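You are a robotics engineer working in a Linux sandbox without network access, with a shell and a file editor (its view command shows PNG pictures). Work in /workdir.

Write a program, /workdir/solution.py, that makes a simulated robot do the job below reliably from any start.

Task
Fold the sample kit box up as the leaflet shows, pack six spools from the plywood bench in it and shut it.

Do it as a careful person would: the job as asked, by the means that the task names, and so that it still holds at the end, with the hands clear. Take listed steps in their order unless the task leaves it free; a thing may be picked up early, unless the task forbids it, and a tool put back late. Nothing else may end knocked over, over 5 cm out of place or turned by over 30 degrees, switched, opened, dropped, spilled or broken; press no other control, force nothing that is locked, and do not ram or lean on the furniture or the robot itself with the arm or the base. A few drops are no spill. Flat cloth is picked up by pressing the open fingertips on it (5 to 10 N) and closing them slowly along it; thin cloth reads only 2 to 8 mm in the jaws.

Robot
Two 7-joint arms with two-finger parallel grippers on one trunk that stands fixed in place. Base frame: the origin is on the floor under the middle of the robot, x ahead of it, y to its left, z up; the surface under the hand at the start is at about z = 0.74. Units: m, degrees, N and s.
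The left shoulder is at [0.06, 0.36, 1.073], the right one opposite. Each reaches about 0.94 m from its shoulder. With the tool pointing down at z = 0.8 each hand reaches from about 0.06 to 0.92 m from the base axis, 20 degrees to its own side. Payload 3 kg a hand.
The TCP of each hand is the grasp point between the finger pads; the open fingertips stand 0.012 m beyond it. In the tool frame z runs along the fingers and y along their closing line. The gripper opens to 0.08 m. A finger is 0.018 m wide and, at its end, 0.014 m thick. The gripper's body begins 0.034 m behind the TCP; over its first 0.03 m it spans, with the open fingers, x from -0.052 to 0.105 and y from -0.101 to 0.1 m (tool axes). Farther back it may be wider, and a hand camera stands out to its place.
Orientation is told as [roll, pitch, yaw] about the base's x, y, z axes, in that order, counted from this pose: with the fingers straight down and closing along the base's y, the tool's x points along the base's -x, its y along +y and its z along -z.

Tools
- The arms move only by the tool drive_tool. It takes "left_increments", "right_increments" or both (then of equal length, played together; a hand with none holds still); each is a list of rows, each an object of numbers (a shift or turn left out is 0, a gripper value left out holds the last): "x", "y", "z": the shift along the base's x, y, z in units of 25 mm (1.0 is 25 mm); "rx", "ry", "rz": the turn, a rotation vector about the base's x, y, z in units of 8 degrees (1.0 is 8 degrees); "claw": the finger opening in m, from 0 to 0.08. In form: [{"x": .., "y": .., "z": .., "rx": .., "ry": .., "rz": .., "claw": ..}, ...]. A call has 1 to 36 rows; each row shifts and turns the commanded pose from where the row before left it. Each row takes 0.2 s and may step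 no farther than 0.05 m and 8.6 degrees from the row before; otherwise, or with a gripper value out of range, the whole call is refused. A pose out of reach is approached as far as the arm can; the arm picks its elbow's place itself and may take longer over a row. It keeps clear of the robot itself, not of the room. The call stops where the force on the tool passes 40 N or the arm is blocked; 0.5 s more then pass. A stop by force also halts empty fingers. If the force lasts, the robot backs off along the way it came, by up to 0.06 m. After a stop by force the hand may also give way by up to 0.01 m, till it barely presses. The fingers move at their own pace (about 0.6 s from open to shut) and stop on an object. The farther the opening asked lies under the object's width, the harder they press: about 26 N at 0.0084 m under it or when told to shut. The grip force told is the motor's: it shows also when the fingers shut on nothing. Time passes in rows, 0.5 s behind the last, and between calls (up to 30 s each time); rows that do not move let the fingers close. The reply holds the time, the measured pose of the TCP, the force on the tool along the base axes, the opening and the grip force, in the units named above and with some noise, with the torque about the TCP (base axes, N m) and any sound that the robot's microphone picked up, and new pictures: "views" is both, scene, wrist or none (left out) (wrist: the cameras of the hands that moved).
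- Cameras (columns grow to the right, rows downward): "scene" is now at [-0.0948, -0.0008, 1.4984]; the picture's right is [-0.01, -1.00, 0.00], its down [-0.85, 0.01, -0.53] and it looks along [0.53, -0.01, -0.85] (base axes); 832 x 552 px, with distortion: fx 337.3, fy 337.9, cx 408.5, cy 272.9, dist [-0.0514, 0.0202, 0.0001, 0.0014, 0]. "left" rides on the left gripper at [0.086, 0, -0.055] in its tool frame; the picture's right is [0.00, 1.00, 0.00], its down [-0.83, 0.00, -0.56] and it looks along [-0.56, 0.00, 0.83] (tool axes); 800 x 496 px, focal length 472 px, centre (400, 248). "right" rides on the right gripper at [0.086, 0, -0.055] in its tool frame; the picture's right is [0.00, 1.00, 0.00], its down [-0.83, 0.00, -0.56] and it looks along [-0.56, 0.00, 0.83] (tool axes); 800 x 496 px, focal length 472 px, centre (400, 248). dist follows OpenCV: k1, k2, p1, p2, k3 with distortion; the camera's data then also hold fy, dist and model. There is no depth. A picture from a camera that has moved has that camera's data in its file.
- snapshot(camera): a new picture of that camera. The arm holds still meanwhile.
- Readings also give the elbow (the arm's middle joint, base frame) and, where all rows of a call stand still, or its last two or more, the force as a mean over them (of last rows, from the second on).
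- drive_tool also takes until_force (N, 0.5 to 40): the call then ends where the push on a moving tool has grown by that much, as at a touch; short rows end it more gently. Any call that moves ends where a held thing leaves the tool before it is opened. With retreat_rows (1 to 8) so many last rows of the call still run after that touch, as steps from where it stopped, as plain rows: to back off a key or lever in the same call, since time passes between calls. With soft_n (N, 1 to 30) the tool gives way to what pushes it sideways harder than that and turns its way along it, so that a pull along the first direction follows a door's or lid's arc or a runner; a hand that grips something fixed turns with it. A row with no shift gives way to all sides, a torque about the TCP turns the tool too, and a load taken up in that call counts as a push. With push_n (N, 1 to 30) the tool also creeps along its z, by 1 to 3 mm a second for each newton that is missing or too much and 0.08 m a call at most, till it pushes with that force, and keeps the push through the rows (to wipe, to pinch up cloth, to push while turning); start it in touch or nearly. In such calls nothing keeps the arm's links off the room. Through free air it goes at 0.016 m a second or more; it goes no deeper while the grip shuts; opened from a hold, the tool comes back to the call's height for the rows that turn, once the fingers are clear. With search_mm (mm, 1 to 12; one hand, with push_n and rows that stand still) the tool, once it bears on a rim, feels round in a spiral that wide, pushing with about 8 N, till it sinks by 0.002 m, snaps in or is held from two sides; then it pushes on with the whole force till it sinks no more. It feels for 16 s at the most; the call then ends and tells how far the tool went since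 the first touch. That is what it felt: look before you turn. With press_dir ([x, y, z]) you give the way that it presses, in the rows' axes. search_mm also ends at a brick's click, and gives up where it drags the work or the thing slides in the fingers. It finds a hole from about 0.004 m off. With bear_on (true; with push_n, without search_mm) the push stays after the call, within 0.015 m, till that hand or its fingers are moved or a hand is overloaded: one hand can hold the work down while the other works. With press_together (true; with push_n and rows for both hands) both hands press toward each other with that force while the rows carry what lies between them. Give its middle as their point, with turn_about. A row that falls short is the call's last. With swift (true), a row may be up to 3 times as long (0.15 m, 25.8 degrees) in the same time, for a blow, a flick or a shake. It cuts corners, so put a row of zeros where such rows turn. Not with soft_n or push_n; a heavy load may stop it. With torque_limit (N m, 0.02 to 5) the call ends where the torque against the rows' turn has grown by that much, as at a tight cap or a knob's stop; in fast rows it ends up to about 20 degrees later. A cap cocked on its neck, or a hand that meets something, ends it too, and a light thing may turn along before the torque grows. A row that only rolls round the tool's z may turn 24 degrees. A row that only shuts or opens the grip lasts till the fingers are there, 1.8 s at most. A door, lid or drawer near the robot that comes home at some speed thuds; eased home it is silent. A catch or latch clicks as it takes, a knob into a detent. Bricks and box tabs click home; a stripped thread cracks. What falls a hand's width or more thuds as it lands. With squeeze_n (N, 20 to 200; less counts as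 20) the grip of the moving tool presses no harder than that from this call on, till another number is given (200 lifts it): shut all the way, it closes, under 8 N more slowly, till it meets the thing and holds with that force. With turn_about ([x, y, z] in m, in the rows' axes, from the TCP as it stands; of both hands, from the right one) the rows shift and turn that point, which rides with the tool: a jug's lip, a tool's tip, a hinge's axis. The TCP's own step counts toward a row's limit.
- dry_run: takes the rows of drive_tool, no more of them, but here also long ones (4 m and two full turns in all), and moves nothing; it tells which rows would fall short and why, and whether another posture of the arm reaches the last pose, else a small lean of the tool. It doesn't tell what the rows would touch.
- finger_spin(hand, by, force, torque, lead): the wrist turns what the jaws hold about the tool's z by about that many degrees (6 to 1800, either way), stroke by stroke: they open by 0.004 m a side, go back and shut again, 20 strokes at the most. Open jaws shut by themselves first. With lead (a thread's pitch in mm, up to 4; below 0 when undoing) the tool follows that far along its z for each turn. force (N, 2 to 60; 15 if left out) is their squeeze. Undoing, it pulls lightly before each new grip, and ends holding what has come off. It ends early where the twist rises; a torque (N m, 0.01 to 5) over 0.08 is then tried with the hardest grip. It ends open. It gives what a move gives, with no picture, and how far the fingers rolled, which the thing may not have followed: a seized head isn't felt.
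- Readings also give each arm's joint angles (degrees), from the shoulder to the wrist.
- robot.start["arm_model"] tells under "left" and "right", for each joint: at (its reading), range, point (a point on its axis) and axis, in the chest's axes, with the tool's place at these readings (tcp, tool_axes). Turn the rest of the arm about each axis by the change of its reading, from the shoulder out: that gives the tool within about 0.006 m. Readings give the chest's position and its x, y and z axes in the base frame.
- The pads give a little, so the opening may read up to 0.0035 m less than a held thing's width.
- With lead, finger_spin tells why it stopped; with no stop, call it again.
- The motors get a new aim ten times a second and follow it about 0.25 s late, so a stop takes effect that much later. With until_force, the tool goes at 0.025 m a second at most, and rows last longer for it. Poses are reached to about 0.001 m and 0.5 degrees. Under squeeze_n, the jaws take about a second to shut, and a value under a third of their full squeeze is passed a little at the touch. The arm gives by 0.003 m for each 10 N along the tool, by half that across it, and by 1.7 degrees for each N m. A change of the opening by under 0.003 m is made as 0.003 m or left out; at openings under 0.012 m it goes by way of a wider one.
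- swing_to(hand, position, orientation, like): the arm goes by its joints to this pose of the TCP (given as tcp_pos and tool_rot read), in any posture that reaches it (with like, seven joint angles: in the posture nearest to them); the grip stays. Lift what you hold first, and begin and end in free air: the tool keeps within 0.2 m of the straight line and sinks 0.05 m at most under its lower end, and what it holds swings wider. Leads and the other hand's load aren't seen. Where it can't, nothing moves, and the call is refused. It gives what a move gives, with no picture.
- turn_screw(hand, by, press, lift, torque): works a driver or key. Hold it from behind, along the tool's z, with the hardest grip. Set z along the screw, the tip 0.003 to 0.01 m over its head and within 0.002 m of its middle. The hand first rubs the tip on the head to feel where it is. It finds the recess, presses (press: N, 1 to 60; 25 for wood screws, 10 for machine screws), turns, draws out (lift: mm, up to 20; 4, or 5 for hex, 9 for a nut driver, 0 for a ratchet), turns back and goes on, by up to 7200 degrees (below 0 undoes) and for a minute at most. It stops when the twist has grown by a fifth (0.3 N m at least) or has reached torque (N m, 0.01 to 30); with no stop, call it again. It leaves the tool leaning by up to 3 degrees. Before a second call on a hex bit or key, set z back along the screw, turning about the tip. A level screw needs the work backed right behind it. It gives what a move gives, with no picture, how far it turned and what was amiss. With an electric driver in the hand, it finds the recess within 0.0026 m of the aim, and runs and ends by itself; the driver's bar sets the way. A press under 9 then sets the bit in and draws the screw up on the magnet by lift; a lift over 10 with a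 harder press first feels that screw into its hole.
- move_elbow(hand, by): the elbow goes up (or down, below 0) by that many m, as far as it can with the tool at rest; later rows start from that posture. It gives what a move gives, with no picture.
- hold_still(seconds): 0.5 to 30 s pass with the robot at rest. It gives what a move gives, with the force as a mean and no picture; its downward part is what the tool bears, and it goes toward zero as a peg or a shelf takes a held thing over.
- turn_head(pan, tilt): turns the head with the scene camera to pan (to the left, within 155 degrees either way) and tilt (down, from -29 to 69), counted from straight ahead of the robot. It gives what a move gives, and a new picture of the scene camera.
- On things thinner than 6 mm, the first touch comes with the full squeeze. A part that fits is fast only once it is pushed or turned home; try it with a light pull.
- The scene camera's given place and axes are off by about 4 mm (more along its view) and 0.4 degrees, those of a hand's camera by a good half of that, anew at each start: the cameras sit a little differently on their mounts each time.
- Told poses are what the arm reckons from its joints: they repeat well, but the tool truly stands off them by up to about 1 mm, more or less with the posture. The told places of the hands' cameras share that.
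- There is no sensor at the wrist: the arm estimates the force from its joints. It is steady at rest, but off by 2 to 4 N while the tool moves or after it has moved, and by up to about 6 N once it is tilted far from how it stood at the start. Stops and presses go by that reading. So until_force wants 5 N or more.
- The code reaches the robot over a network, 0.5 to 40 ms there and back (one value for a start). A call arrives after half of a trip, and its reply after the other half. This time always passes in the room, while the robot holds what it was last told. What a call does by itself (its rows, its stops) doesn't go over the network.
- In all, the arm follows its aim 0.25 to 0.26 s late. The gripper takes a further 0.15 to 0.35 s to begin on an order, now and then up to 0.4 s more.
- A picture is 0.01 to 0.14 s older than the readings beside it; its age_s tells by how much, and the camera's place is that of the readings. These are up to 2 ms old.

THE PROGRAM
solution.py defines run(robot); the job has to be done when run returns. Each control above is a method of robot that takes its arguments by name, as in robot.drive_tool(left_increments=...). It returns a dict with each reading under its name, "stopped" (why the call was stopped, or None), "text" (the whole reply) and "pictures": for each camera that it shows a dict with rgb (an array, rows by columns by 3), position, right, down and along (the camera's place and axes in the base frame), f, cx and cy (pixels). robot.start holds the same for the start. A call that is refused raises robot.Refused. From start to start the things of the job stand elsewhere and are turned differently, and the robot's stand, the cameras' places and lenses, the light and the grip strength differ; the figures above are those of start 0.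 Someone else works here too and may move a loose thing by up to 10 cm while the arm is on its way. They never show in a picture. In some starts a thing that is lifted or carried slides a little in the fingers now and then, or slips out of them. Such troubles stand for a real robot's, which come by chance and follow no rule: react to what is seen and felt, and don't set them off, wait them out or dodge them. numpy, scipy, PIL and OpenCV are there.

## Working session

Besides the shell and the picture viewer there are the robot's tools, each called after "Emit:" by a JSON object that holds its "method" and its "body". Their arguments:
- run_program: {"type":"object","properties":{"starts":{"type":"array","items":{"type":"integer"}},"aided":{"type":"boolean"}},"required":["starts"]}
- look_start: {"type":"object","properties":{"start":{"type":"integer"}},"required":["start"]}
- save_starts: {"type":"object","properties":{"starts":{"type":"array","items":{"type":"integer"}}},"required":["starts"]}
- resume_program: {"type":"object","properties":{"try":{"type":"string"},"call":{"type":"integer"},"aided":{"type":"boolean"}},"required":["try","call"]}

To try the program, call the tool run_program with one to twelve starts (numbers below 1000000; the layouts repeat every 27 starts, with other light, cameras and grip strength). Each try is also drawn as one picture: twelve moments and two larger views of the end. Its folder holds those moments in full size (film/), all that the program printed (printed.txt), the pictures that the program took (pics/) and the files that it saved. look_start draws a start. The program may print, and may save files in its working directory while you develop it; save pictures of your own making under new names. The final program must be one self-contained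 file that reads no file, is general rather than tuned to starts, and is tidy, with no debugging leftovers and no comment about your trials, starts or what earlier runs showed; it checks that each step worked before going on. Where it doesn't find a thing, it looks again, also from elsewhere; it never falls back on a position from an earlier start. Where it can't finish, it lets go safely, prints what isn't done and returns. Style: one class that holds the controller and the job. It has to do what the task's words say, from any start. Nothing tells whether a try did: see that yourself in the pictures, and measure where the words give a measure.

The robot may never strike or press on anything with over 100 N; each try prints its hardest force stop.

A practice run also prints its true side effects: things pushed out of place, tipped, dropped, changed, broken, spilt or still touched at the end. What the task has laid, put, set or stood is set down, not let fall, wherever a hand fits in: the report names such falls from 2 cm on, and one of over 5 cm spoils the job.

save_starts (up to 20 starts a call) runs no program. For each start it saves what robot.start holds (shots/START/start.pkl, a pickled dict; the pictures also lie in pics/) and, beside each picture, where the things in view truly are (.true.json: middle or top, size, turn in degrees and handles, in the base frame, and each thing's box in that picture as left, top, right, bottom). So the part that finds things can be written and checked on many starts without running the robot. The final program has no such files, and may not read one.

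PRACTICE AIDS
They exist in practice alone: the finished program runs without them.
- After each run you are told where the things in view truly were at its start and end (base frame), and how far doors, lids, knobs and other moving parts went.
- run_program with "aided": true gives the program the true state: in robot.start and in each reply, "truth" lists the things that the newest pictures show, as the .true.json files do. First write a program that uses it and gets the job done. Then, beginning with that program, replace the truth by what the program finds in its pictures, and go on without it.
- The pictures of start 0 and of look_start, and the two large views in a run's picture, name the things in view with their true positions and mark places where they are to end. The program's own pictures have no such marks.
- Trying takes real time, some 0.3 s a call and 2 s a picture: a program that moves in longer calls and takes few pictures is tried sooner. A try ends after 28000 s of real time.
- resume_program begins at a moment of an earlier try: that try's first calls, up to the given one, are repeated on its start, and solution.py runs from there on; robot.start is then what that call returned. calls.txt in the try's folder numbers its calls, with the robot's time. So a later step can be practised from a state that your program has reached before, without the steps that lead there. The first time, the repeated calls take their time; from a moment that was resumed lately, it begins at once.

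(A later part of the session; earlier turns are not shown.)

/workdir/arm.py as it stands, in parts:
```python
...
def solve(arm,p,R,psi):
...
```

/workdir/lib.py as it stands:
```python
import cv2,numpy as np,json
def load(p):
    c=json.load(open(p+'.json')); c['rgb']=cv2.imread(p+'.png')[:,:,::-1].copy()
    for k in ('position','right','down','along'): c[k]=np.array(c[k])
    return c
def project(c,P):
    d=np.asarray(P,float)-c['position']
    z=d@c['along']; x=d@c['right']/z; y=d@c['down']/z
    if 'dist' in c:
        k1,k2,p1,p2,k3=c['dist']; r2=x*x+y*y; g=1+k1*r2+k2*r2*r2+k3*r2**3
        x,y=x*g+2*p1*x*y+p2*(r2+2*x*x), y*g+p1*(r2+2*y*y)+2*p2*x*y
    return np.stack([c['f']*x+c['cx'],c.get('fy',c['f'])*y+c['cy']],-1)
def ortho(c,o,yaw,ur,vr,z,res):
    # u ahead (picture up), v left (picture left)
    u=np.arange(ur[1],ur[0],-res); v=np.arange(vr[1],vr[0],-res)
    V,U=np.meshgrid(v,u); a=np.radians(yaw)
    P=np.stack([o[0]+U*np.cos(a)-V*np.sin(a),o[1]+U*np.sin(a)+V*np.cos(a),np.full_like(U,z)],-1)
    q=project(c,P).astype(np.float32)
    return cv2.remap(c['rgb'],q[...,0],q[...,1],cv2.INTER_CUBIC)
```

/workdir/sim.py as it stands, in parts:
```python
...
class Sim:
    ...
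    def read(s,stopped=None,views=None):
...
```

```bash
cd /workdir && python3 - <<'E'
import pickle,json,glob,numpy as np,cv2
I=[]
for i in range(14):
    s=pickle.load(open('shots/%d/start.pkl'%i,'rb'))
    T=json.load(open('shots/%d/pics/000_scene.true.json'%i))['things']
    b=[x for x in T if x['name']=='sample kit box']
    print(i,s['chest position'],s['chest axes'][0],s['head pan, tilt'],s['left_tcp_pos'],s['right_tcp_pos'],s['left_tool_rot'],b and (b[0]['centre'],b[0]['size']),sorted({x['name'] for x in T if 'kit box' not in x['name']}),s['pictures']['scene']['f'],s['pictures']['left']['f'],'dist' in s['pictures']['left'])
    I.append(s['pictures']['scene']['rgb'][60:360,200:620,::-1])
I+=[I[0]*0]*2
cv2.imwrite('tmp/a.png',np.vstack([np.hstack(I[i:i+4]) for i in range(0,16,4)]))
E
```

```text
0 [-0.0001, -0.0001, 1.073] [1.0, 0.0, 0.0] [-0.7, 58.3] [0.5426, 0.2308, 0.9899] [0.5837, -0.2824, 1.009] [0.0, 0.0, 0.0] ([0.395, -0.022, 0.741], [0.188, 0.143, 0.003]) ['spool'] 337.3 472.4 False
1 [-0.0001, -0.0002, 1.073] [1.0, 0.0, 0.0] [-1.5, 50.7] [0.5703, 0.2499, 1.0238] [0.5163, -0.1911, 1.0595] [0.0, 0.0, 0.0] ([0.498, 0.046, 0.741], [0.188, 0.143, 0.003]) ['spool'] 337.8 472.4 False
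2 [0.0003, -0.0001, 1.0729] [1.0, 0.0, 0.0] [-16.1, 52.4] [0.4788, 0.0814, 1.0747] [0.4794, -0.339, 1.0214] [0.0, -0.1, 0.1] ([0.486, -0.128, 0.741], [0.188, 0.143, 0.003]) ['spool'] 451.5 472.4 False
3 [-0.0001, 0.0001, 1.073] [1.0, 0.0, 0.0] [8.3, 55.2] [0.5053, 0.3469, 1.0146] [0.522, -0.12, 0.9911] [0.0, 0.1, 0.0] ([0.493, 0.03, 0.741], [0.188, 0.143, 0.003]) ['spool'] 419.5 472.4 False
4 [-0.0001, -0.0001, 1.0732] [1.0, 0.0, 0.0] [-0.6, 57.4] [0.605, 0.1465, 0.9983] [0.5339, -0.3703, 0.9941] [0.0, 0.1, 0.0] ([0.399, -0.04, 0.741], [0.188, 0.143, 0.003]) ['box leaflet', 'spool'] 433.6 472.4 False
5 [-0.0, 0.0, 1.0731] [1.0, 0.0, 0.0] [10.3, 56.5] [0.5587, 0.2456, 1.0583] [0.6144, -0.2515, 1.0748] [0.0, 0.0, 0.0] ([0.418, 0.0, 0.741], [0.188, 0.143, 0.003]) ['spool'] 400.1 472.4 False
6 [-0.0, -0.0001, 1.0731] [1.0, 0.0, 0.0] [-2.6, 57.3] [0.6429, 0.2494, 1.0026] [0.6083, -0.2794, 0.9826] [0.0, 0.0, 0.0] ([0.375, 0.012, 0.741], [0.188, 0.143, 0.003]) ['box leaflet', 'spool'] 406.0 472.4 False
7 [0.0001, -0.0001, 1.0732] [1.0, 0.0, 0.0] [-1.7, 49.4] [0.5208, 0.1945, 1.0586] [0.5534, -0.1783, 0.976] [0.0, 0.0, -0.1] ([0.576, 0.013, 0.741], [0.188, 0.143, 0.003]) ['spool'] 353.0 472.4 False
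8 [-0.0, -0.0001, 1.0729] [1.0, 0.0, 0.0] [-5.6, 54.5] [0.5569, 0.1323, 1.0203] [0.4507, -0.3371, 0.9882] [0.0, 0.0, 0.0] ([0.466, -0.116, 0.741], [0.188, 0.143, 0.003]) ['spool'] 411.7 472.4 False
9 [-0.0, 0.0, 1.073] [1.0, 0.0, 0.0] [-5.2, 56.3] [0.4816, 0.0576, 1.0368] [0.4195, -0.3256, 1.0228] [0.0, 0.0, 0.0] ([0.446, -0.106, 0.741], [0.188, 0.143, 0.003]) ['spool'] 411.6 472.4 False
10 [-0.0001, -0.0001, 1.073] [1.0, 0.0, 0.0] [-6.8, 58.0] [0.6112, 0.1661, 0.9772] [0.4256, -0.3165, 1.0313] [0.0, 0.0, 0.0] ([0.421, -0.043, 0.741], [0.188, 0.143, 0.003]) ['spool'] 431.7 472.4 False
11 [0.0001, -0.0, 1.073] [1.0, 0.0, 0.0] [-12.6, 57.8] [0.4834, 0.0437, 1.005] [0.3957, -0.3732, 1.0227] [0.0, 0.0, 0.0] ([0.38, -0.089, 0.741], [0.188, 0.143, 0.003]) ['spool'] 452.0 472.4 False
12 [0.0001, 0.0001, 1.073] [1.0, 0.0, 0.0] [-0.3, 55.6] [0.5631, 0.173, 0.9963] [0.516, -0.351, 1.052] [0.0, 0.0, 0.0] ([0.428, -0.055, 0.741], [0.188, 0.143, 0.003]) ['spool'] 335.1 472.4 False
13 [-0.0001, -0.0001, 1.0729] [1.0, 0.0, 0.0] [-2.3, 51.0] [0.4832, 0.2, 0.9937] [0.5878, -0.1893, 1.044] [0.0, 0.0, 0.0] ([0.495, 0.022, 0.741], [0.188, 0.143, 0.003]) ['spool'] 429.4 472.4 False
```

View /workdir/tmp/a.png

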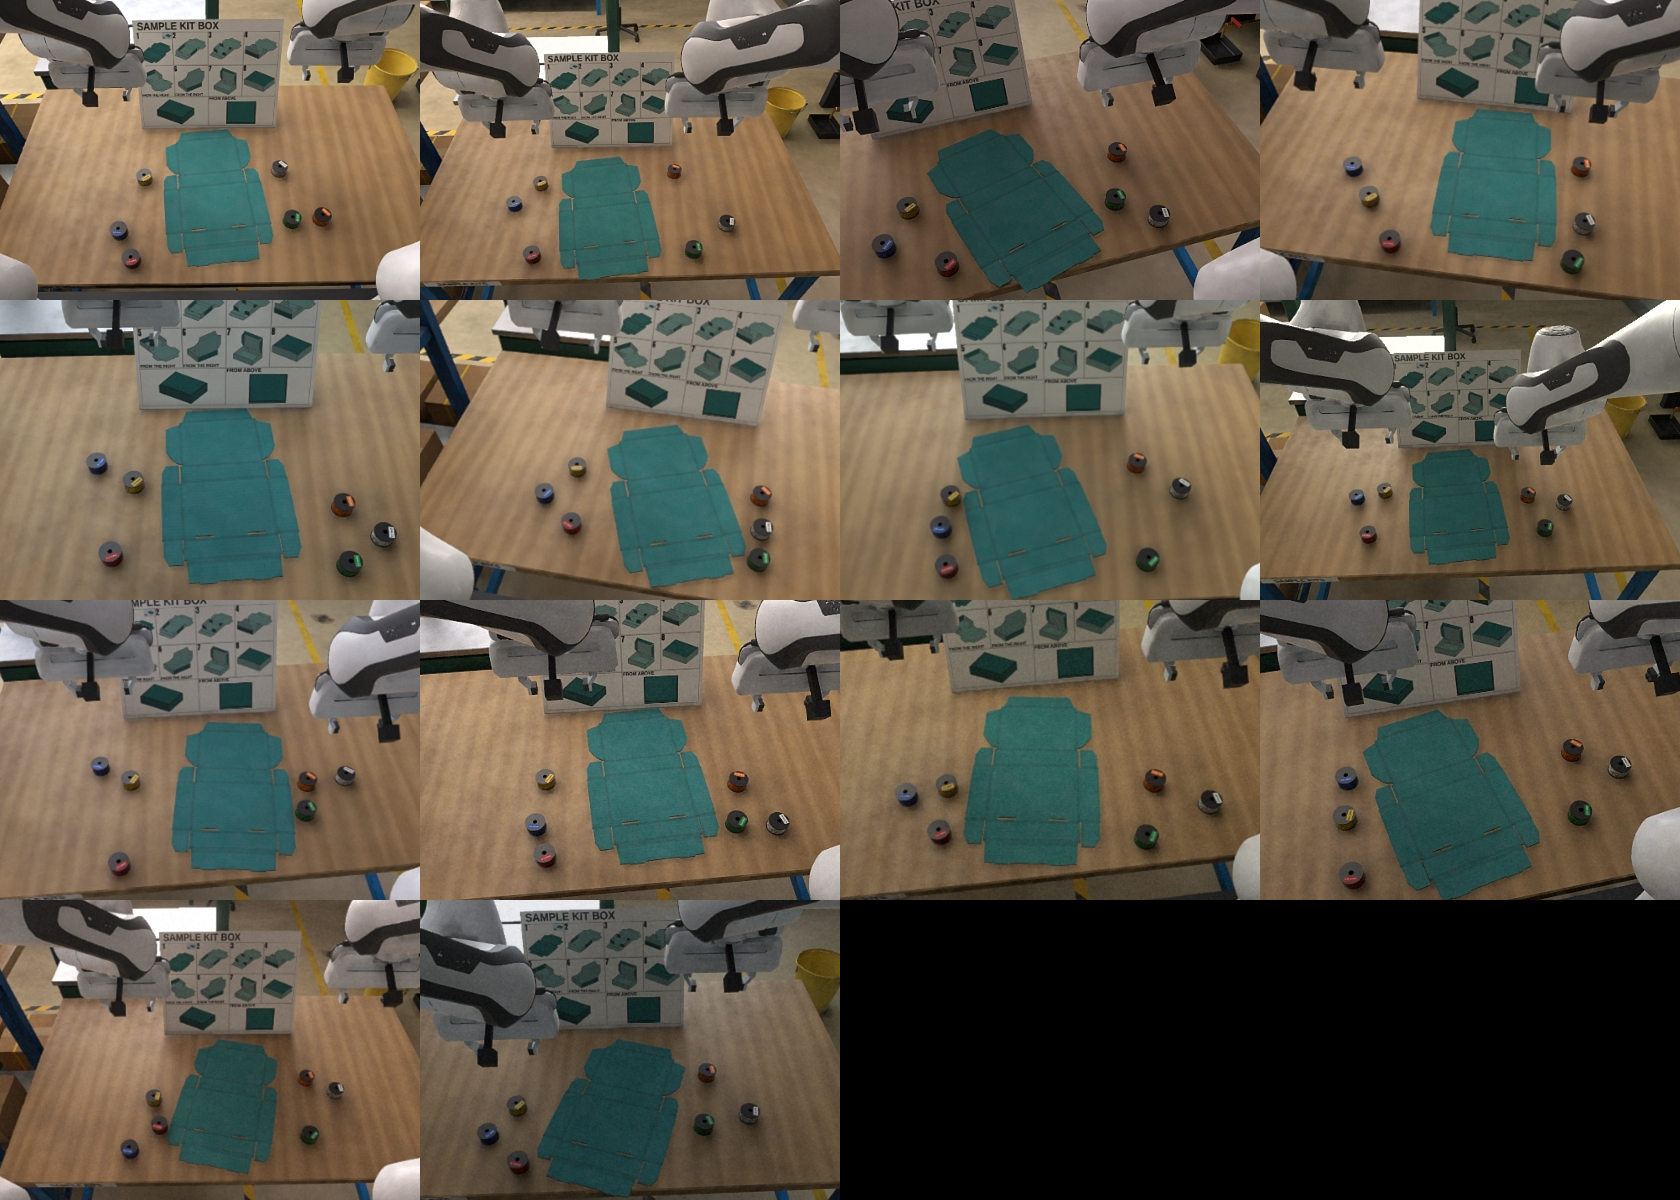

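```bash
cd /workdir && python3 - <<'E'
import cv2,numpy as np,glob
F=['runs/043_start0/pics/185_right.png','runs/043_start0/pics/185_left.png','runs/043_start0/pics/192_right.png','runs/043_start0/pics/198_right.png']
I=[cv2.imread(f) for f in F]
cv2.imwrite('tmp/a.png',np.vstack([np.hstack(I[:2]),np.hstack(I[2:])]))
E
for r in runs/*; do echo -n "$r:$(ls $r/pics 2>/dev/null| grep -c png) "; done
```

```text
runs/002_start1:3 runs/003_start0:13 runs/004_start0:10 runs/005_start0:9 runs/006_start0:11 runs/007_start0:16 runs/008_start0:17 runs/009_start0:15 runs/010_start0:39 runs/011_start0:3 runs/012_start0:17 runs/013_start0:6 runs/014_start0:1 runs/015_start0:22 runs/016_start0:23 runs/017_start0:15 runs/018_start0:17 runs/019_start0:12 runs/020_start0:8 runs/020_start4:14 runs/021_start0:26 runs/021_start4:14 runs/022_start0:4 runs/023_start0:3 runs/024_start0:25 runs/025_start0:8 runs/026_start0:5 runs/027_start0:8 runs/028_start0:14 runs/029_start0:9 runs/030_start0:8 runs/031_start0:12 runs/032_start0:18 runs/033_start0:1 runs/034_start0:13 runs/035_start0:5 runs/036_start0:20 runs/037_start0:12 runs/038_start0:30 runs/039_start0:8 runs/040_start0:13 runs/041_start0:17 runs/042_start0:12 runs/043_start0:28 
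```

View /workdir/tmp/a.png

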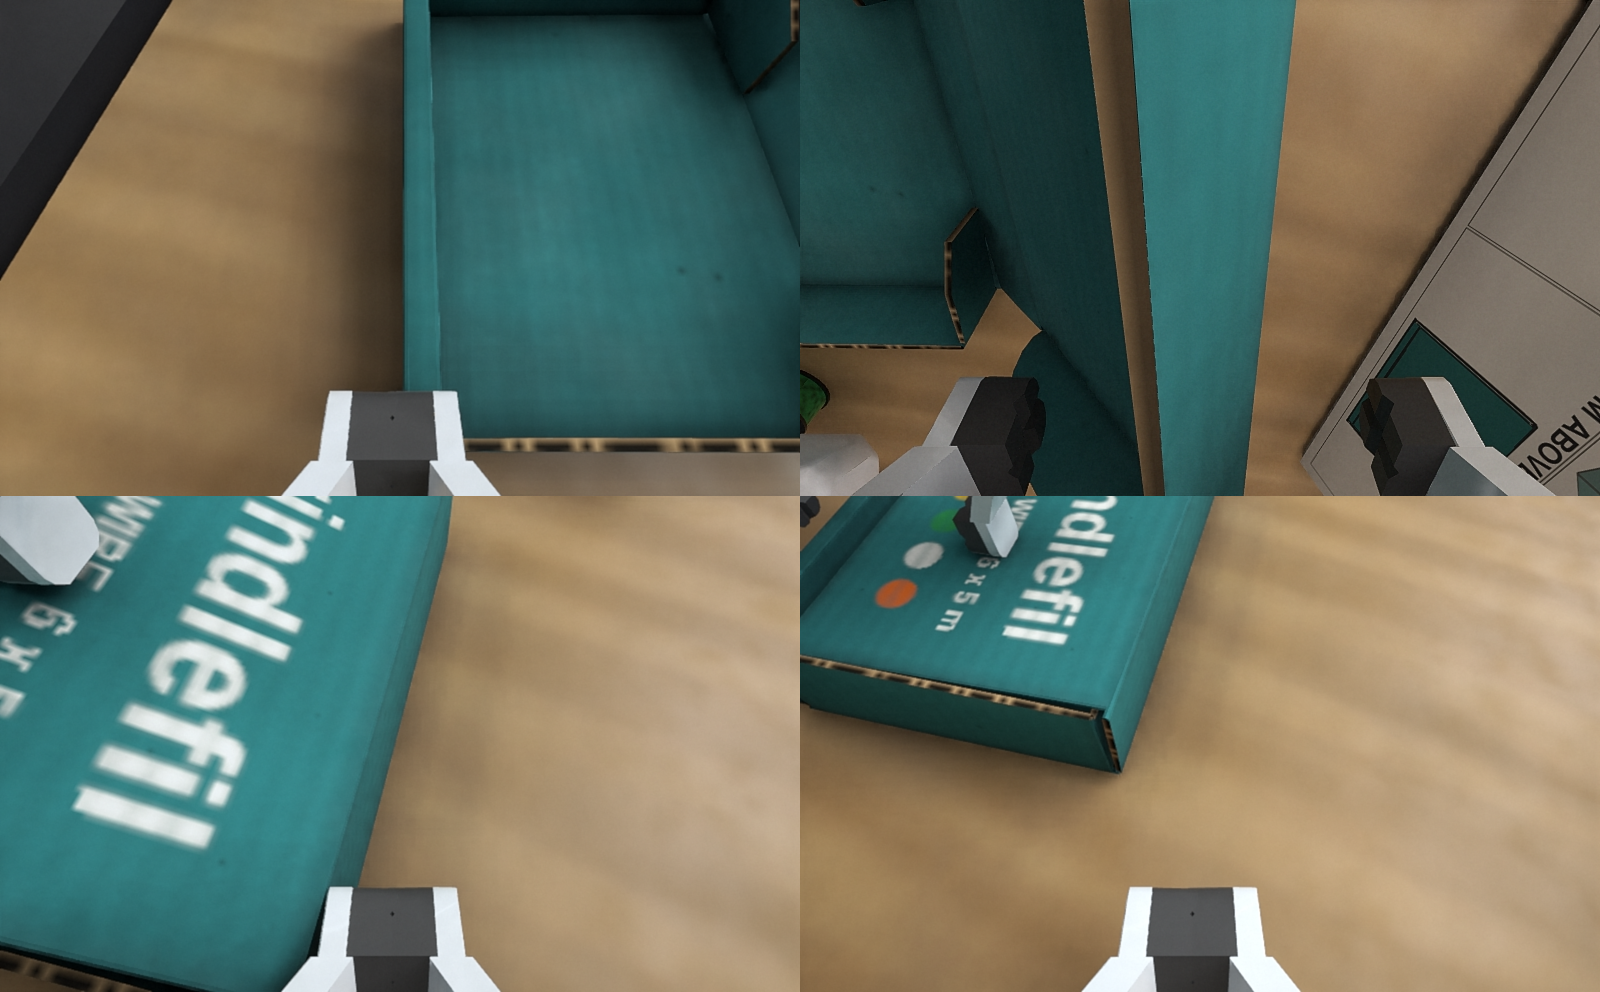

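```bash
cd /workdir && python3 - <<'E'
import cv2,numpy as np,glob,json
from lib import *
out=[]
for f in sorted(glob.glob('runs/0*_start[04]/pics/*_left.png')+glob.glob('runs/0*_start[04]/pics/*_right.png')):
    st=f.split('start')[1][0]
    T=[x['centre'] for x in json.load(open('shots/%s/pics/000_scene.true.json'%st))['things'] if x['name']=='spool']
    c=json.load(open(f[:-4]+'.json'))
    for k in ('position','right','down','along'): c[k]=np.array(c[k])
    for p in T:
        z=(p-c['position'])@c['along']
        if z<0.05: continue
        q=project(c,p); r=0.04*c['f']/z
        if r<q[0]<800-r and r<q[1]<496-r: out.append((z,f,q,r))
out.sort(key=lambda x:x[0]); I=[]
for z,f,q,r in out[:60:3]:
    im=cv2.imread(f)[int(q[1]-r):int(q[1]+r),int(q[0]-r):int(q[0]+r)]; I.append(cv2.resize(im,(200,200)))
for i in (2,4,7,10,13):
  for cam in ('scene','left','right'):
    c=load('shots/%d/pics/000_%s'%(i,cam)); n=0
    for x in json.load(open('shots/%d/pics/000_scene.true.json'%i))['things']:
        if x['name']!='spool': continue
        z=(x['centre']-c['position'])@c['along']; q=project(c,x['centre']); r=0.04*c['f']/z
        if z>0.05 and r<q[0]<800-r and r<q[1]<496-r and n<2: n+=1; I.append(cv2.resize(c['rgb'][int(q[1]-r):int(q[1]+r),int(q[0]-r):int(q[0]+r),::-1],(200,200),interpolation=cv2.INTER_CUBIC))
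I+=[I[0]*0]*(-len(I)%8)
cv2.imwrite('tmp/a.png',np.vstack([np.hstack(I[i:i+8]) for i in range(0,len(I),8)]))
E
```

```text
(no output)
```

View /workdir/tmp/a.png

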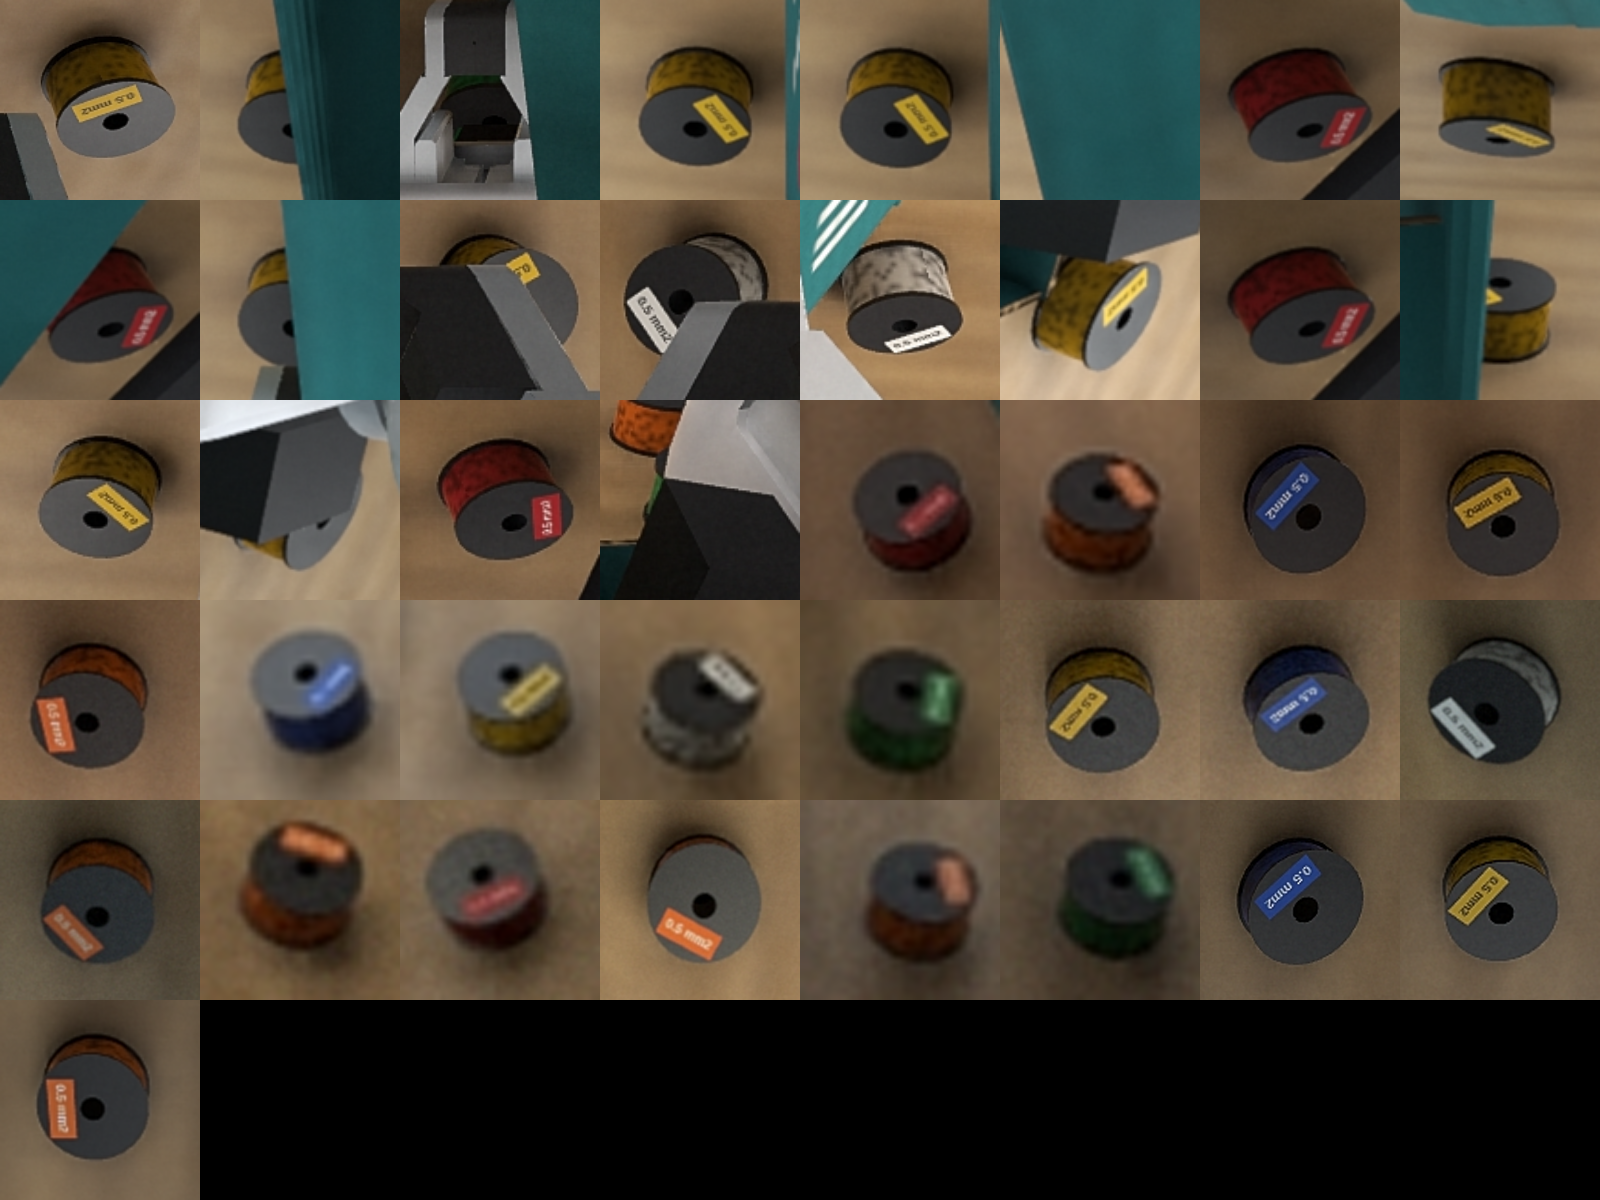

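```bash
mkdir -p /workdir/src && cd /workdir
cat > src/1_geo.py <<'E'
"""Folds the sample kit box as its leaflet shows, packs six spools in it and shuts it.

Lengths are in mm and angles in degrees. Moves are given in the box frame: its origin lies on
the bench under the middle of the box's floor, u runs toward the lid, v to the left and z up.
The box's place and the angle of every crease are measured by fitting a hinged model of the
blank to the camera pictures. Folded card springs back, so each crease is bent past its goal.
"""
from collections import namedtuple

import cv2
import numpy as np
from scipy.spatial.transform import Rotation

X, Y, Z = np.eye(3)
HANDS = ("left", "right")
OTHER = {"left": "right", "right": "left"}
SIGN = {"left": 1, "right": -1}
DOWN = np.diag([-1.0, 1.0, -1.0])   # tool axes with the fingers down, closing along y
TIP = 12.0                          # fingertips beyond the TCP
FINGER = 14.0                       # thickness of a fingertip
HALF = 1.35                         # half the card's thickness
SPOOL_RADIUS, SPOOL_HEIGHT = 22.0, 24.0

# A hand's aim: the point between its fingertips, its axes, its opening, its travel per row.
Pose = namedtuple("Pose", "tip axes claw step", defaults=(None, None))


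class Stopped(Exception):
    """A move or a check within a step went wrong; the step may be tried again."""


class Failed(Exception):
    """The job cannot be finished."""


# ---------------------------------------------------------------- geometry

def sin(angle):
    return np.sin(np.radians(angle))


def cos(angle):
    return np.cos(np.radians(angle))


def unit(angle):
    return np.array([cos(angle), sin(angle)])


def norm(vectors):
    return np.linalg.norm(vectors, axis=-1)


def turn(axis, angle):
    """Rotation matrices about unit axes; both arguments may be stacks."""
    skew = np.cross(np.eye(3), np.asarray(axis)[..., None, :])
    angle = np.asarray(angle, float)[..., None, None]
    return np.eye(3) + sin(angle) * skew + (1 - cos(angle)) * (skew @ skew)


def turn_between(start, end):
    """The rotation vector that takes one set of axes to another."""
    return Rotation.from_matrix(end @ start.T).as_rotvec(degrees=True)


def turned(vector):
    return Rotation.from_rotvec(vector, degrees=True).as_matrix()


# ---------------------------------------------------------------- the blank

def blank_panels():
    """Each panel's parent, a point and the axis of its crease, and its outline when flat."""
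    def strip(u0, v0, u1, v1):
        return [(u0, -v0), (u0, v0), (u1, v1), (u1, -v1)]

    panels = {
        "floor": (None, (0, 0), Z, strip(-71.5, 94, 71.5, 94)),
        "front wall": ("floor", (-71.5, 0), Y, strip(-71.5, 95, -114.7, 95)),
        "wall top": ("front wall", (-114.7, 0), Y, strip(-114.7, 91, -121.2, 91)),
        "inner wall": ("wall top", (-121.2, 0), Y, strip(-121.2, 91, -162.7, 88.5)),
        "back wall": ("floor", (71.5, 0), -Y, strip(71.5, 95, 114.7, 95)),
        "lid": ("back wall", (114.7, 0), -Y, strip(114.7, 89.6, 247.7, 89.6)),
        "flap": ("lid", (247.7, 0), -Y, strip(247.7, 85, 282.7, 75)),
    }
    for hand, s in SIGN.items():
        side = [(-68.3, 94), (68.3, 94), (68.3, 137.4), (-68.3, 137.4)]
        wing = [(120.2, 89.6), (120.7, 96.6), (126.7, 104.6), (138.7, 114.6), (157.7, 125),
                (230.7, 125), (241.7, 89.6)]
        panels[f"{hand} side"] = ("floor", (0, s * 94), s * X, np.multiply(side, (1, s)))
        panels[f"{hand} wing"] = ("lid", (0, s * 89.6), s * X, np.multiply(wing, (1, s)))
        for end, e, far in (("front", -1, 124.7), ("back", 1, 118.3)):
            ear = [(68.3, 97.5), (far, 97.5), (far, 125), (far - 20, 135.5), (68.3, 135.5)]
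            panels[f"{hand} {end} ear"] = (f"{hand} side", (e * 68.3, 0), -e * Y,
                                           np.multiply(ear, (e, s)))
    return panels


PANELS = blank_panels()
NAMES = list(PANELS)
PARENTS = [NAMES.index(panel[0]) if panel[0] else -1 for panel in PANELS.values()]
HINGES = np.array([(*panel[1], 0.0) for panel in PANELS.values()])
AXES = np.array([panel[2] for panel in PANELS.values()])
# A box state is x, y, z and then one angle a panel; the floor's angle is the box's heading.
SLOT = {name: 3 + i for i, name in enumerate(NAMES)}


def blank_tables(corners=7, spacing=4.0):
    """Arrays that describe the panels as convex slabs, and points along their edges."""
    outlines, planes, printed, samples = [], [], [], []
    carried = np.eye(len(NAMES), dtype=bool)
    for i, panel in enumerate(PANELS.values()):
        if i:
            carried[i] |= carried[PARENTS[i]]
        outline = np.c_[np.array(panel[3], float), np.zeros(len(panel[3]))]
        creases = [j for j in range(1, len(NAMES)) if i in (j, PARENTS[j])]
        bounds, teal = [(*Z, HALF), (*-Z, HALF)], [True, True]
        for a, b in zip(outline, np.roll(outline, -1, 0)):
            along = (b - a) / norm(b - a)
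            out = np.cross(along, Z)
            out *= np.sign(out @ (a - outline.mean(0)))
            bounds.append((*out, out @ a))
            teal.append(any(norm(np.cross([a, b] - HINGES[j], AXES[j])).max() < 0.1
                            for j in creases))
            count = max(1, int(norm(b - a) / spacing))
            samples += [(*(a + (b - a) * (k + 0.5) / count + face * Z), *along, i)
                        for k in range(count) for face in (HALF, -HALF)]
        spare = corners - len(outline)
        outlines.append(np.r_[outline, outline[[-1] * spare]])
        planes.append(bounds + bounds[-1:] * spare)
        printed.append(teal + teal[-1:] * spare)
    samples = np.array(samples)
    return (np.array(outlines), np.array(planes), np.array(printed), carried,
            samples[:, :3], samples[:, 3:6], samples[:, 6].astype(int))


OUTLINES, PLANES, PRINTED, CARRIED_BY, EDGE_POINTS, EDGE_WAYS, EDGE_PANELS = blank_tables()


def panel_frames(state):
    """For each panel, the rotation and shift from the flat blank to the base frame."""
    turns = turn(AXES, state[3:])
    shifts = HINGES - np.einsum("nij,nj->ni", turns, HINGES)
    shifts[0] = state[:3] + HALF * Z
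    for i in range(1, len(NAMES)):
        shifts[i] = shifts[PARENTS[i]] + turns[PARENTS[i]] @ shifts[i]
        turns[i] = turns[PARENTS[i]] @ turns[i]
    return turns, shifts


def edge_points(state):
    turns, shifts = panel_frames(state)
    return np.einsum("nij,nj->ni", turns[EDGE_PANELS], EDGE_POINTS) + shifts[EDGE_PANELS]


E
cat > src/2_see.py <<'E'
# ---------------------------------------------------------------- pictures

def make_view(name, picture):
    """A picture with its camera's data and the colour measures that the fits use."""
    colours = cv2.GaussianBlur(picture["rgb"].astype(np.float32), (0, 0), 0.8)
    contrast = np.minimum(colours[..., 1], colours[..., 2]) - colours[..., 0]
    return {"name": name, "colours": colours, "contrast": contrast,
            "teal": 2 * contrast / (colours.sum(2) + 20),
            "hidden": np.zeros(contrast.shape, np.float32),
            "told": (1000 * np.array(picture["position"]),
                     np.array([picture[axis] for axis in ("right", "down", "along")])),
            "focal": np.array([picture["f"], picture.get("fy", picture["f"])]),
            "centre": np.array([picture["cx"], picture["cy"]]),
            "dist": picture.get("dist")}


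def mount(view, error):
    """Corrects the camera's told place by its mounting error: a shift and a turn, in its axes."""
    position, axes = view["told"]
    view["position"] = position + error[:3] @ axes
    view["axes"] = turned(error[3:]).T @ axes


def project(view, points):
    """Pixels and depths of points in the base frame."""
    local = (points - view["position"]) @ view["axes"].T
    flat = local[..., :2] / np.maximum(local[..., 2:], 15)
    if view["dist"] is not None:
        k1, k2, p1, p2, k3 = view["dist"]
        x, y = flat[..., 0], flat[..., 1]
        r2 = np.minimum(x * x + y * y, 3)
        gain = 1 + r2 * (k1 + r2 * (k2 + r2 * k3))
        flat = np.stack([x * gain + 2 * p1 * x * y + p2 * (r2 + 2 * x * x),
                         y * gain + 2 * p2 * x * y + p1 * (r2 + 2 * y * y)], -1)
    return flat * view["focal"] + view["centre"], local[..., 2]


def sample(image, pixels, outside=0):
    """Values of an image at a two-dimensional array of pixels."""
    return cv2.remap(image, np.clip(pixels, -9, 9999).astype(np.float32), None, cv2.INTER_LINEAR,
                     borderMode=cv2.BORDER_CONSTANT, borderValue=(outside,) * 3)


def hide(view, balls, radii):
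    """Marks the pixels that these balls, which stand for the robot, may cover."""
    pixels, depths = project(view, balls)
    ranges = norm(balls - view["position"])
    for pixel, depth, distance, radius in zip(pixels, depths, ranges, radii):
        if depth > max(radius, 0.5 * distance):
            size = view["focal"][0] * radius * distance / depth ** 2
            cv2.circle(view["hidden"], tuple(pixel.astype(int).tolist()), int(size) + 2, 1.0, -1)


def overlap(views, state):
    """How well the box's outline in this state covers the teal pixels, in square mm."""
    turns, shifts = panel_frames(state)
    corners = OUTLINES @ turns.transpose(0, 2, 1) + shifts[:, None]
    total = 0.0
    for view in views:
        scale = 2 if view["name"] == "scene" else 4
        if "votes" not in view:
            votes = np.clip(8 * (view["teal"] - 0.15), -1, 1) * (1 - view["hidden"])
            view["votes"] = votes[::scale, ::scale].copy()
            view["area"] = (scale * max(norm(view["position"] - state[:3]), 250)
                            / view["focal"][0]) ** 2
        pixels, depths = project(view, corners)
        mask = np.zeros(view["votes"].shape, np.uint8)
        for polygon in pixels[depths.max(1) > 15]:
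            cv2.fillConvexPoly(mask, (polygon * 16 / scale).astype(np.int32), 1, shift=4)
        total += view["area"] * cv2.mean(view["votes"], mask)[0] * cv2.countNonZero(mask)
    return total


def search(views, state, creases):
    """Coarse fit of the box's place and of the named creases; gives the score and the state."""
    best = overlap(views, state)

    def improve(slot, values):
        nonlocal best, state
        before = best
        for value in values:
            trial = state.copy()
            trial[slot] = value
            score = overlap(views, trial)
            if score > best + 60:
                best, state = score, trial
        return best > before

    for step in (24, 12, 6, 3):
        for name in creases:
            angle = state[SLOT[name]]
            improve(SLOT[name], range(-20 * ("ear" in name), 101, 10) if step > 6
                    else (angle - step, angle + step))
        while any([improve(slot, (state[slot] - size, state[slot] + size))
                   for slot, size in ((0, step), (1, step), (3, step / 3))]):
            pass
    return best, state


def meets_teal(origin, rays, turns, shifts):
    """Whether each ray first meets a printed face of the box, not a cut edge or nothing."""
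    normals = PLANES[..., :3] @ turns.transpose(0, 2, 1)
    room = PLANES[..., 3] + np.einsum("nkj,nj->nk", normals, shifts - origin)
    slopes = (normals @ rays.T + 1e-9).astype(np.float32)
    ranges = room[..., None].astype(np.float32) / slopes
    entries = np.where(slopes < 0, ranges, -np.inf)
    entry = entries.max(1)
    entry[(entry < 0) | (entry > np.where(slopes > 0, ranges, np.inf).min(1))] = np.inf
    panel, ray = entry.argmin(0), np.arange(len(rays))
    return np.isfinite(entry[panel, ray]) & PRINTED[panel, entries[panel, :, ray].argmax(1)]


def teal_borders(view, state):
    """The edge points at which teal ends in this view, with the way out of the teal in pixels."""
    turns, shifts = panel_frames(state)
    points = edge_points(state)
    pixels, depths = project(view, points)
    chosen = np.flatnonzero((depths > 40) & (sample(view["hidden"], pixels[None], 1)[0] == 0))
    ways = np.einsum("nij,nj->ni", turns[EDGE_PANELS[chosen]], EDGE_WAYS[chosen])
    along = project(view, points[chosen] + ways)[0] - pixels[chosen]
    normals = along[:, ::-1] * (1, -1) / (norm(along)[:, None] + 1e-9)
    rays = (points[chosen] - view["position"]) / depths[chosen, None]
    for offset in (0.15, 2.0):
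        if not len(chosen):
            break
        aside = offset * (normals / view["focal"]) @ view["axes"][:2]
        inner, outer = meets_teal(view["position"], np.r_[rays - aside, rays + aside],
                                  turns, shifts).reshape(2, -1)
        keep = inner != outer if offset < 1 else inner & ~outer
        normals = np.where(inner[:, None], normals, -normals)
        chosen, normals, rays = chosen[keep], normals[keep], rays[keep]
    return chosen, normals


def border_errors(view, state, reach):
    """How far the picture's teal borders lie from the model's, looking up to reach mm away.

    Gives the errors in mm (nan where none is found), their derivatives by the state and by the
    camera's mounting error, and each point's panel and pixel size.
    """
    chosen, normals = teal_borders(view, state)
    if not len(chosen):
        return None
    points, panels = edge_points(state)[chosen], EDGE_PANELS[chosen]
    pixels, depths = project(view, points)
    size = depths / view["focal"][0]
    limit = np.clip(reach / size, 2, 40)
    steps = np.arange(-int(limit.max()) - 3, int(limit.max()) + 4)
    lines = pixels[:, None] + normals[:, None] * steps[:, None]
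    contrast, teal = sample(view["contrast"], lines), sample(view["teal"], lines)
    fall = contrast[:, :-2] - contrast[:, 2:]
    before, peak, after = fall[:, :-2], fall[:, 1:-1], fall[:, 2:]
    found = ((peak > before) & (peak >= after) & (peak > 8) & (teal[:, :-4] > 0.15)
             & (teal[:, 4:] < 0.1) & (sample(view["hidden"], lines, 1)[:, 4:] == 0))
    offsets = steps[2:-2] + 0.5 * (after - before) / np.maximum(2 * peak - before - after, 1e-6)
    offsets = np.where(found & (abs(offsets) < limit[:, None]), offsets, np.inf)
    errors = offsets[np.arange(len(points)), abs(offsets).argmin(1)] * size

    slope = np.stack([((project(view, points + 0.1 * axis)[0] - pixels) * normals).sum(1)
                      for axis in np.eye(3)], 1) * 10 * size[:, None]
    turns, shifts = panel_frames(state)
    axes = np.einsum("nij,nj->ni", turns, AXES)
    hinges = np.einsum("nij,nj->ni", turns, HINGES) + shifts
    swept = np.cross(points, slope) @ axes.T - slope @ np.cross(axes, hinges).T
    by_state = np.c_[slope, np.radians(swept) * CARRIED_BY[panels]]
    by_mount = -np.c_[slope @ view["axes"].T,
                      np.radians(np.cross(points - view["position"], slope)) @ view["axes"].T]
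    return np.where(np.isfinite(errors), errors, np.nan), by_state, by_mount, panels, size


def refine(views, state, spread, mounts, mount_spread):
    """Fits the box's state and the cameras' mounting errors to the teal borders.

    The spreads tell how far each value may be off. Gives the state, the mounting errors and,
    for each panel, how many of its border points the pictures should show and how many they do.
    """
    cameras = list(mounts)
    prior = np.r_[state, np.ravel([mounts[name] for name in cameras])]
    stiffness = np.r_[spread, np.ravel([mount_spread[name] for name in cameras])] ** -2.0
    values, n = prior.copy(), len(state)
    for reach in (12, 9, 6, 4, 2.5, 2.5):
        normal, pull = np.diag(stiffness), stiffness * (prior - values)
        expected, matched = np.zeros((2, len(NAMES)))
        for view in views:
            own = n + 6 * cameras.index(view["name"]) + np.arange(6)
            mount(view, values[own])
            borders = border_errors(view, values[:n], reach)
            if borders is None:
                continue
            errors, by_state, by_mount, panels, size = borders
            found = ~np.isnan(errors)
            errors = np.nan_to_num(errors)
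            noise = np.hypot(0.4, 0.4 * size)
            weights = found / (3 * noise) ** 2 / (1 + (errors / np.maximum(reach / 4, noise)) ** 2)
            slopes = np.zeros((len(errors), len(values)))
            slopes[:, :n], slopes[:, own] = by_state, by_mount
            normal += slopes.T @ (slopes * weights[:, None])
            pull += slopes.T @ (weights * errors)
            expected += np.bincount(panels, minlength=len(NAMES))
            matched += np.bincount(panels, found & (abs(errors) < 1 + size), len(NAMES))
        values += np.linalg.solve(normal, pull)
    return values[:n], dict(zip(cameras, values[n:].reshape(-1, 6))), expected, matched


E
cat > p1.py <<'E'
import pickle,json,time,sys
exec(open('src/1_geo.py').read()+open('src/2_see.py').read())
import lib
np.set_printoptions(suppress=True,linewidth=200,precision=2)
def draw(view,state,crop=None,k=1):
    im=np.clip(view['colours'][...,::-1]*(1-0.4*view['hidden'][...,None]),0,255).astype(np.uint8).copy()
    im=cv2.resize(im,None,fx=k,fy=k,interpolation=cv2.INTER_CUBIC)
    ch,n=teal_borders(view,state)
    if len(ch):
        px=project(view,edge_points(state)[ch])[0]; e=border_errors(view,state,2.5)
        for p,x,s in zip(px,e[0],e[4]): cv2.circle(im,tuple((((p+.5)*k-.5)*16).astype(int).tolist()),16,(0,0,255) if np.isnan(x) else (0,255,0) if abs(x)<0.5+s/3 else (0,255,255),-1,cv2.LINE_AA,4)
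    return im
MS={'scene':[4,4,6,.45,.45,.45],'left':[2.5]*3+[.25]*3,'right':[2.5]*3+[.25]*3}
if __name__=='__main__':
  for i in range(14):
    s=pickle.load(open('shots/%d/start.pkl'%i,'rb')); T=json.load(open('shots/%d/pics/000_scene.true.json'%i))['things']; b=[x for x in T if x['name']=='sample kit box'][0]
    t0=time.time(); V=[make_view(n,p) for n,p in s['pictures'].items()]
    for v in V: mount(v,np.zeros(6))
    st=np.zeros(18); st[:3]=450,0,740
    sc,st=search([v for v in V if v['name']=='scene'],st,[]); t1=time.time(); s0=st.copy()
    st,M,ex,ma=refine(V,st,np.r_[30,30,1,15,[0.3]*14],{n:np.zeros(6) for n in MS},MS)
    print(i,'%.2f %.2f'%(t1-t0,time.time()-t1),s0[:4]-np.r_[np.array(b['centre'])*1000,b['yaw']+90],st[:4]-np.r_[np.array(b['centre'][:2])*1000,740,b['yaw']+90],ex.sum(),ma.sum(),*M.values())
    if i==int(sys.argv[1]):
        I={v['name']:draw(v,st,k=2) for v in V}
        cv2.imwrite('tmp/a.png',np.hstack([I['scene'][100:892,500:1200],I['left'][200:,700:]]))
E
python3 p1.py 0
```

```text
0 0.10 0.17 [ 1. -2. -1. -2.] [-0.03 -1.93 -0.19 -0.21] 619.0 589.0 [-0.05 -0.22 -5.41  0.12 -0.06 -0.02] [-1.08  2.08  0.59 -0.08  0.02 -0.08] [ 1.06 -1.53 -0.64  0.11  0.05 -0.04]
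1 0.11 0.16 [ 6. -4. -1.  1.] [ 0.26  0.99 -0.51 -0.2 ] 838.0 796.0 [-1.46 -1.83  0.65 -0.1  -0.09  0.13] [ 1.2   0.29 -2.22  0.    0.07 -0.09] [-1.79  0.79 -0.42 -0.1  -0.1   0.08]
2 0.08 0.17 [ 3. -4. -1.  0.] [ 2.88 -1.67  0.26  0.33] 821.0 792.0 [-1.84 -0.99 -9.86  0.26  0.12  0.21] [-1.65 -1.82  2.62  0.16  0.14  0.08] [ 0.73  0.43  0.35 -0.01  0.1  -0.06]
3 0.07 0.15 [ 2.  3. -1.  0.] [ 2.24 -1.37 -0.6  -0.36] 811.0 784.0 [ 1.   -0.41 -3.93  0.1   0.24 -0.05] [ 0.37 -0.2  -1.66 -0.09 -0.02 -0.1 ] [ 0.08  2.09 -0.77  0.07 -0.15  0.11]
4 0.07 0.11 [ 6. -5. -1.  0.] [-0.8   0.49  0.04 -0.  ] 621.0 590.0 [-0.72  0.83  1.07 -0.33 -0.29 -0.06] [-0.59  0.05  0.47  0.02 -0.03 -0.02] [ 0.27  0.17 -0.39 -0.01 -0.01  0.01]
5 0.07 0.12 [ 2. -3. -1.  0.] [ 1.5  -2.02 -0.7  -0.03] 638.0 610.0 [-1.38 -3.84 -5.53 -0.01  0.15 -0.15] [ 1.49 -0.3  -3.32  0.08 -0.08 -0.02] [-2.16  1.35  0.68 -0.15 -0.13 -0.02]
6 0.08 0.11 [ 3.  0. -1.  0.] [-0.54 -2.   -0.56 -0.03] 533.0 515.0 [-0.88 -3.06 -6.49 -0.2   0.23 -0.17] [-1.16 -0.39 -1.36  0.04 -0.11 -0.02] [ 0.84  1.13 -0.44 -0.06  0.07  0.05]
7 0.08 0.18 [ 0. -1. -1.  1.] [ 0.68 -0.47  0.46 -0.3 ] 1003.0 894.0 [-1.88 -2.65 -7.16  0.09  0.15  0.42] [-0.35 -2.18  3.15  0.09  0.27  0.06] [-0.39 -0.34  0.55 -0.03  0.03 -0.09]
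8 0.09 0.16 [-1. -1. -1. -1.] [ 1.83 -1.04 -0.23 -0.45] 786.0 722.0 [ 0.14 -3.89 -6.1   0.   -0.16 -0.26] [-0.22  1.51  1.44 -0.11  0.11 -0.01] [ 0.32 -2.21 -1.53  0.05  0.04 -0.01]
9 0.08 0.19 [10.  4. -1.  1.] [ 0.36 -1.25 -0.22 -0.05] 957.0 907.0 [ 1.55  3.3  -6.18 -0.14  0.15 -0.01] [-0.16  3.29 -0.67 -0.19 -0.03 -0.03] [ 0.64 -1.14  0.68  0.19 -0.07 -0.1 ]
10 0.06 0.15 [11.  4. -1.  0.] [-2.01  1.63 -0.01 -0.33] 655.0 616.0 [ 1.91 -0.95  4.68 -0.64  0.08 -0.19] [ 0.24  0.86 -0.38 -0.06  0.01 -0.01] [ 0.61 -1.   -0.41 -0.   -0.    0.06]
11 0.09 0.16 [-2. -7. -1.  0.] [ 0.87 -0.87 -0.26  0.  ] 841.0 809.0 [-2.68 -2.4  -5.12  0.13 -0.01 -0.39] [-0.98 -1.75 -2.59  0.03  0.03  0.05] [-0.01  1.49  1.99 -0.01 -0.23  0.06]
12 0.10 0.19 [ 4. 13. -1.  1.] [1.64 0.54 0.13 0.22] 718.0 672.0 [ 1.57 -3.32 -1.86 -0.01  0.36  0.46] [ 1.3  -2.24 -0.63  0.05  0.05  0.11] [-0.59  0.52  1.62 -0.07 -0.06 -0.07]
13 0.07 0.16 [ 9. -7. -1.  0.] [ 2.89 -1.74 -1.09  0.42] 916.0 835.0 [  1.5   -1.79 -10.77  -0.21  -0.38   0.15] [ 0.31  1.39 -1.44 -0.13 -0.14  0.03] [ 0.24  1.95 -2.24 -0.19  0.11  0.06]
```

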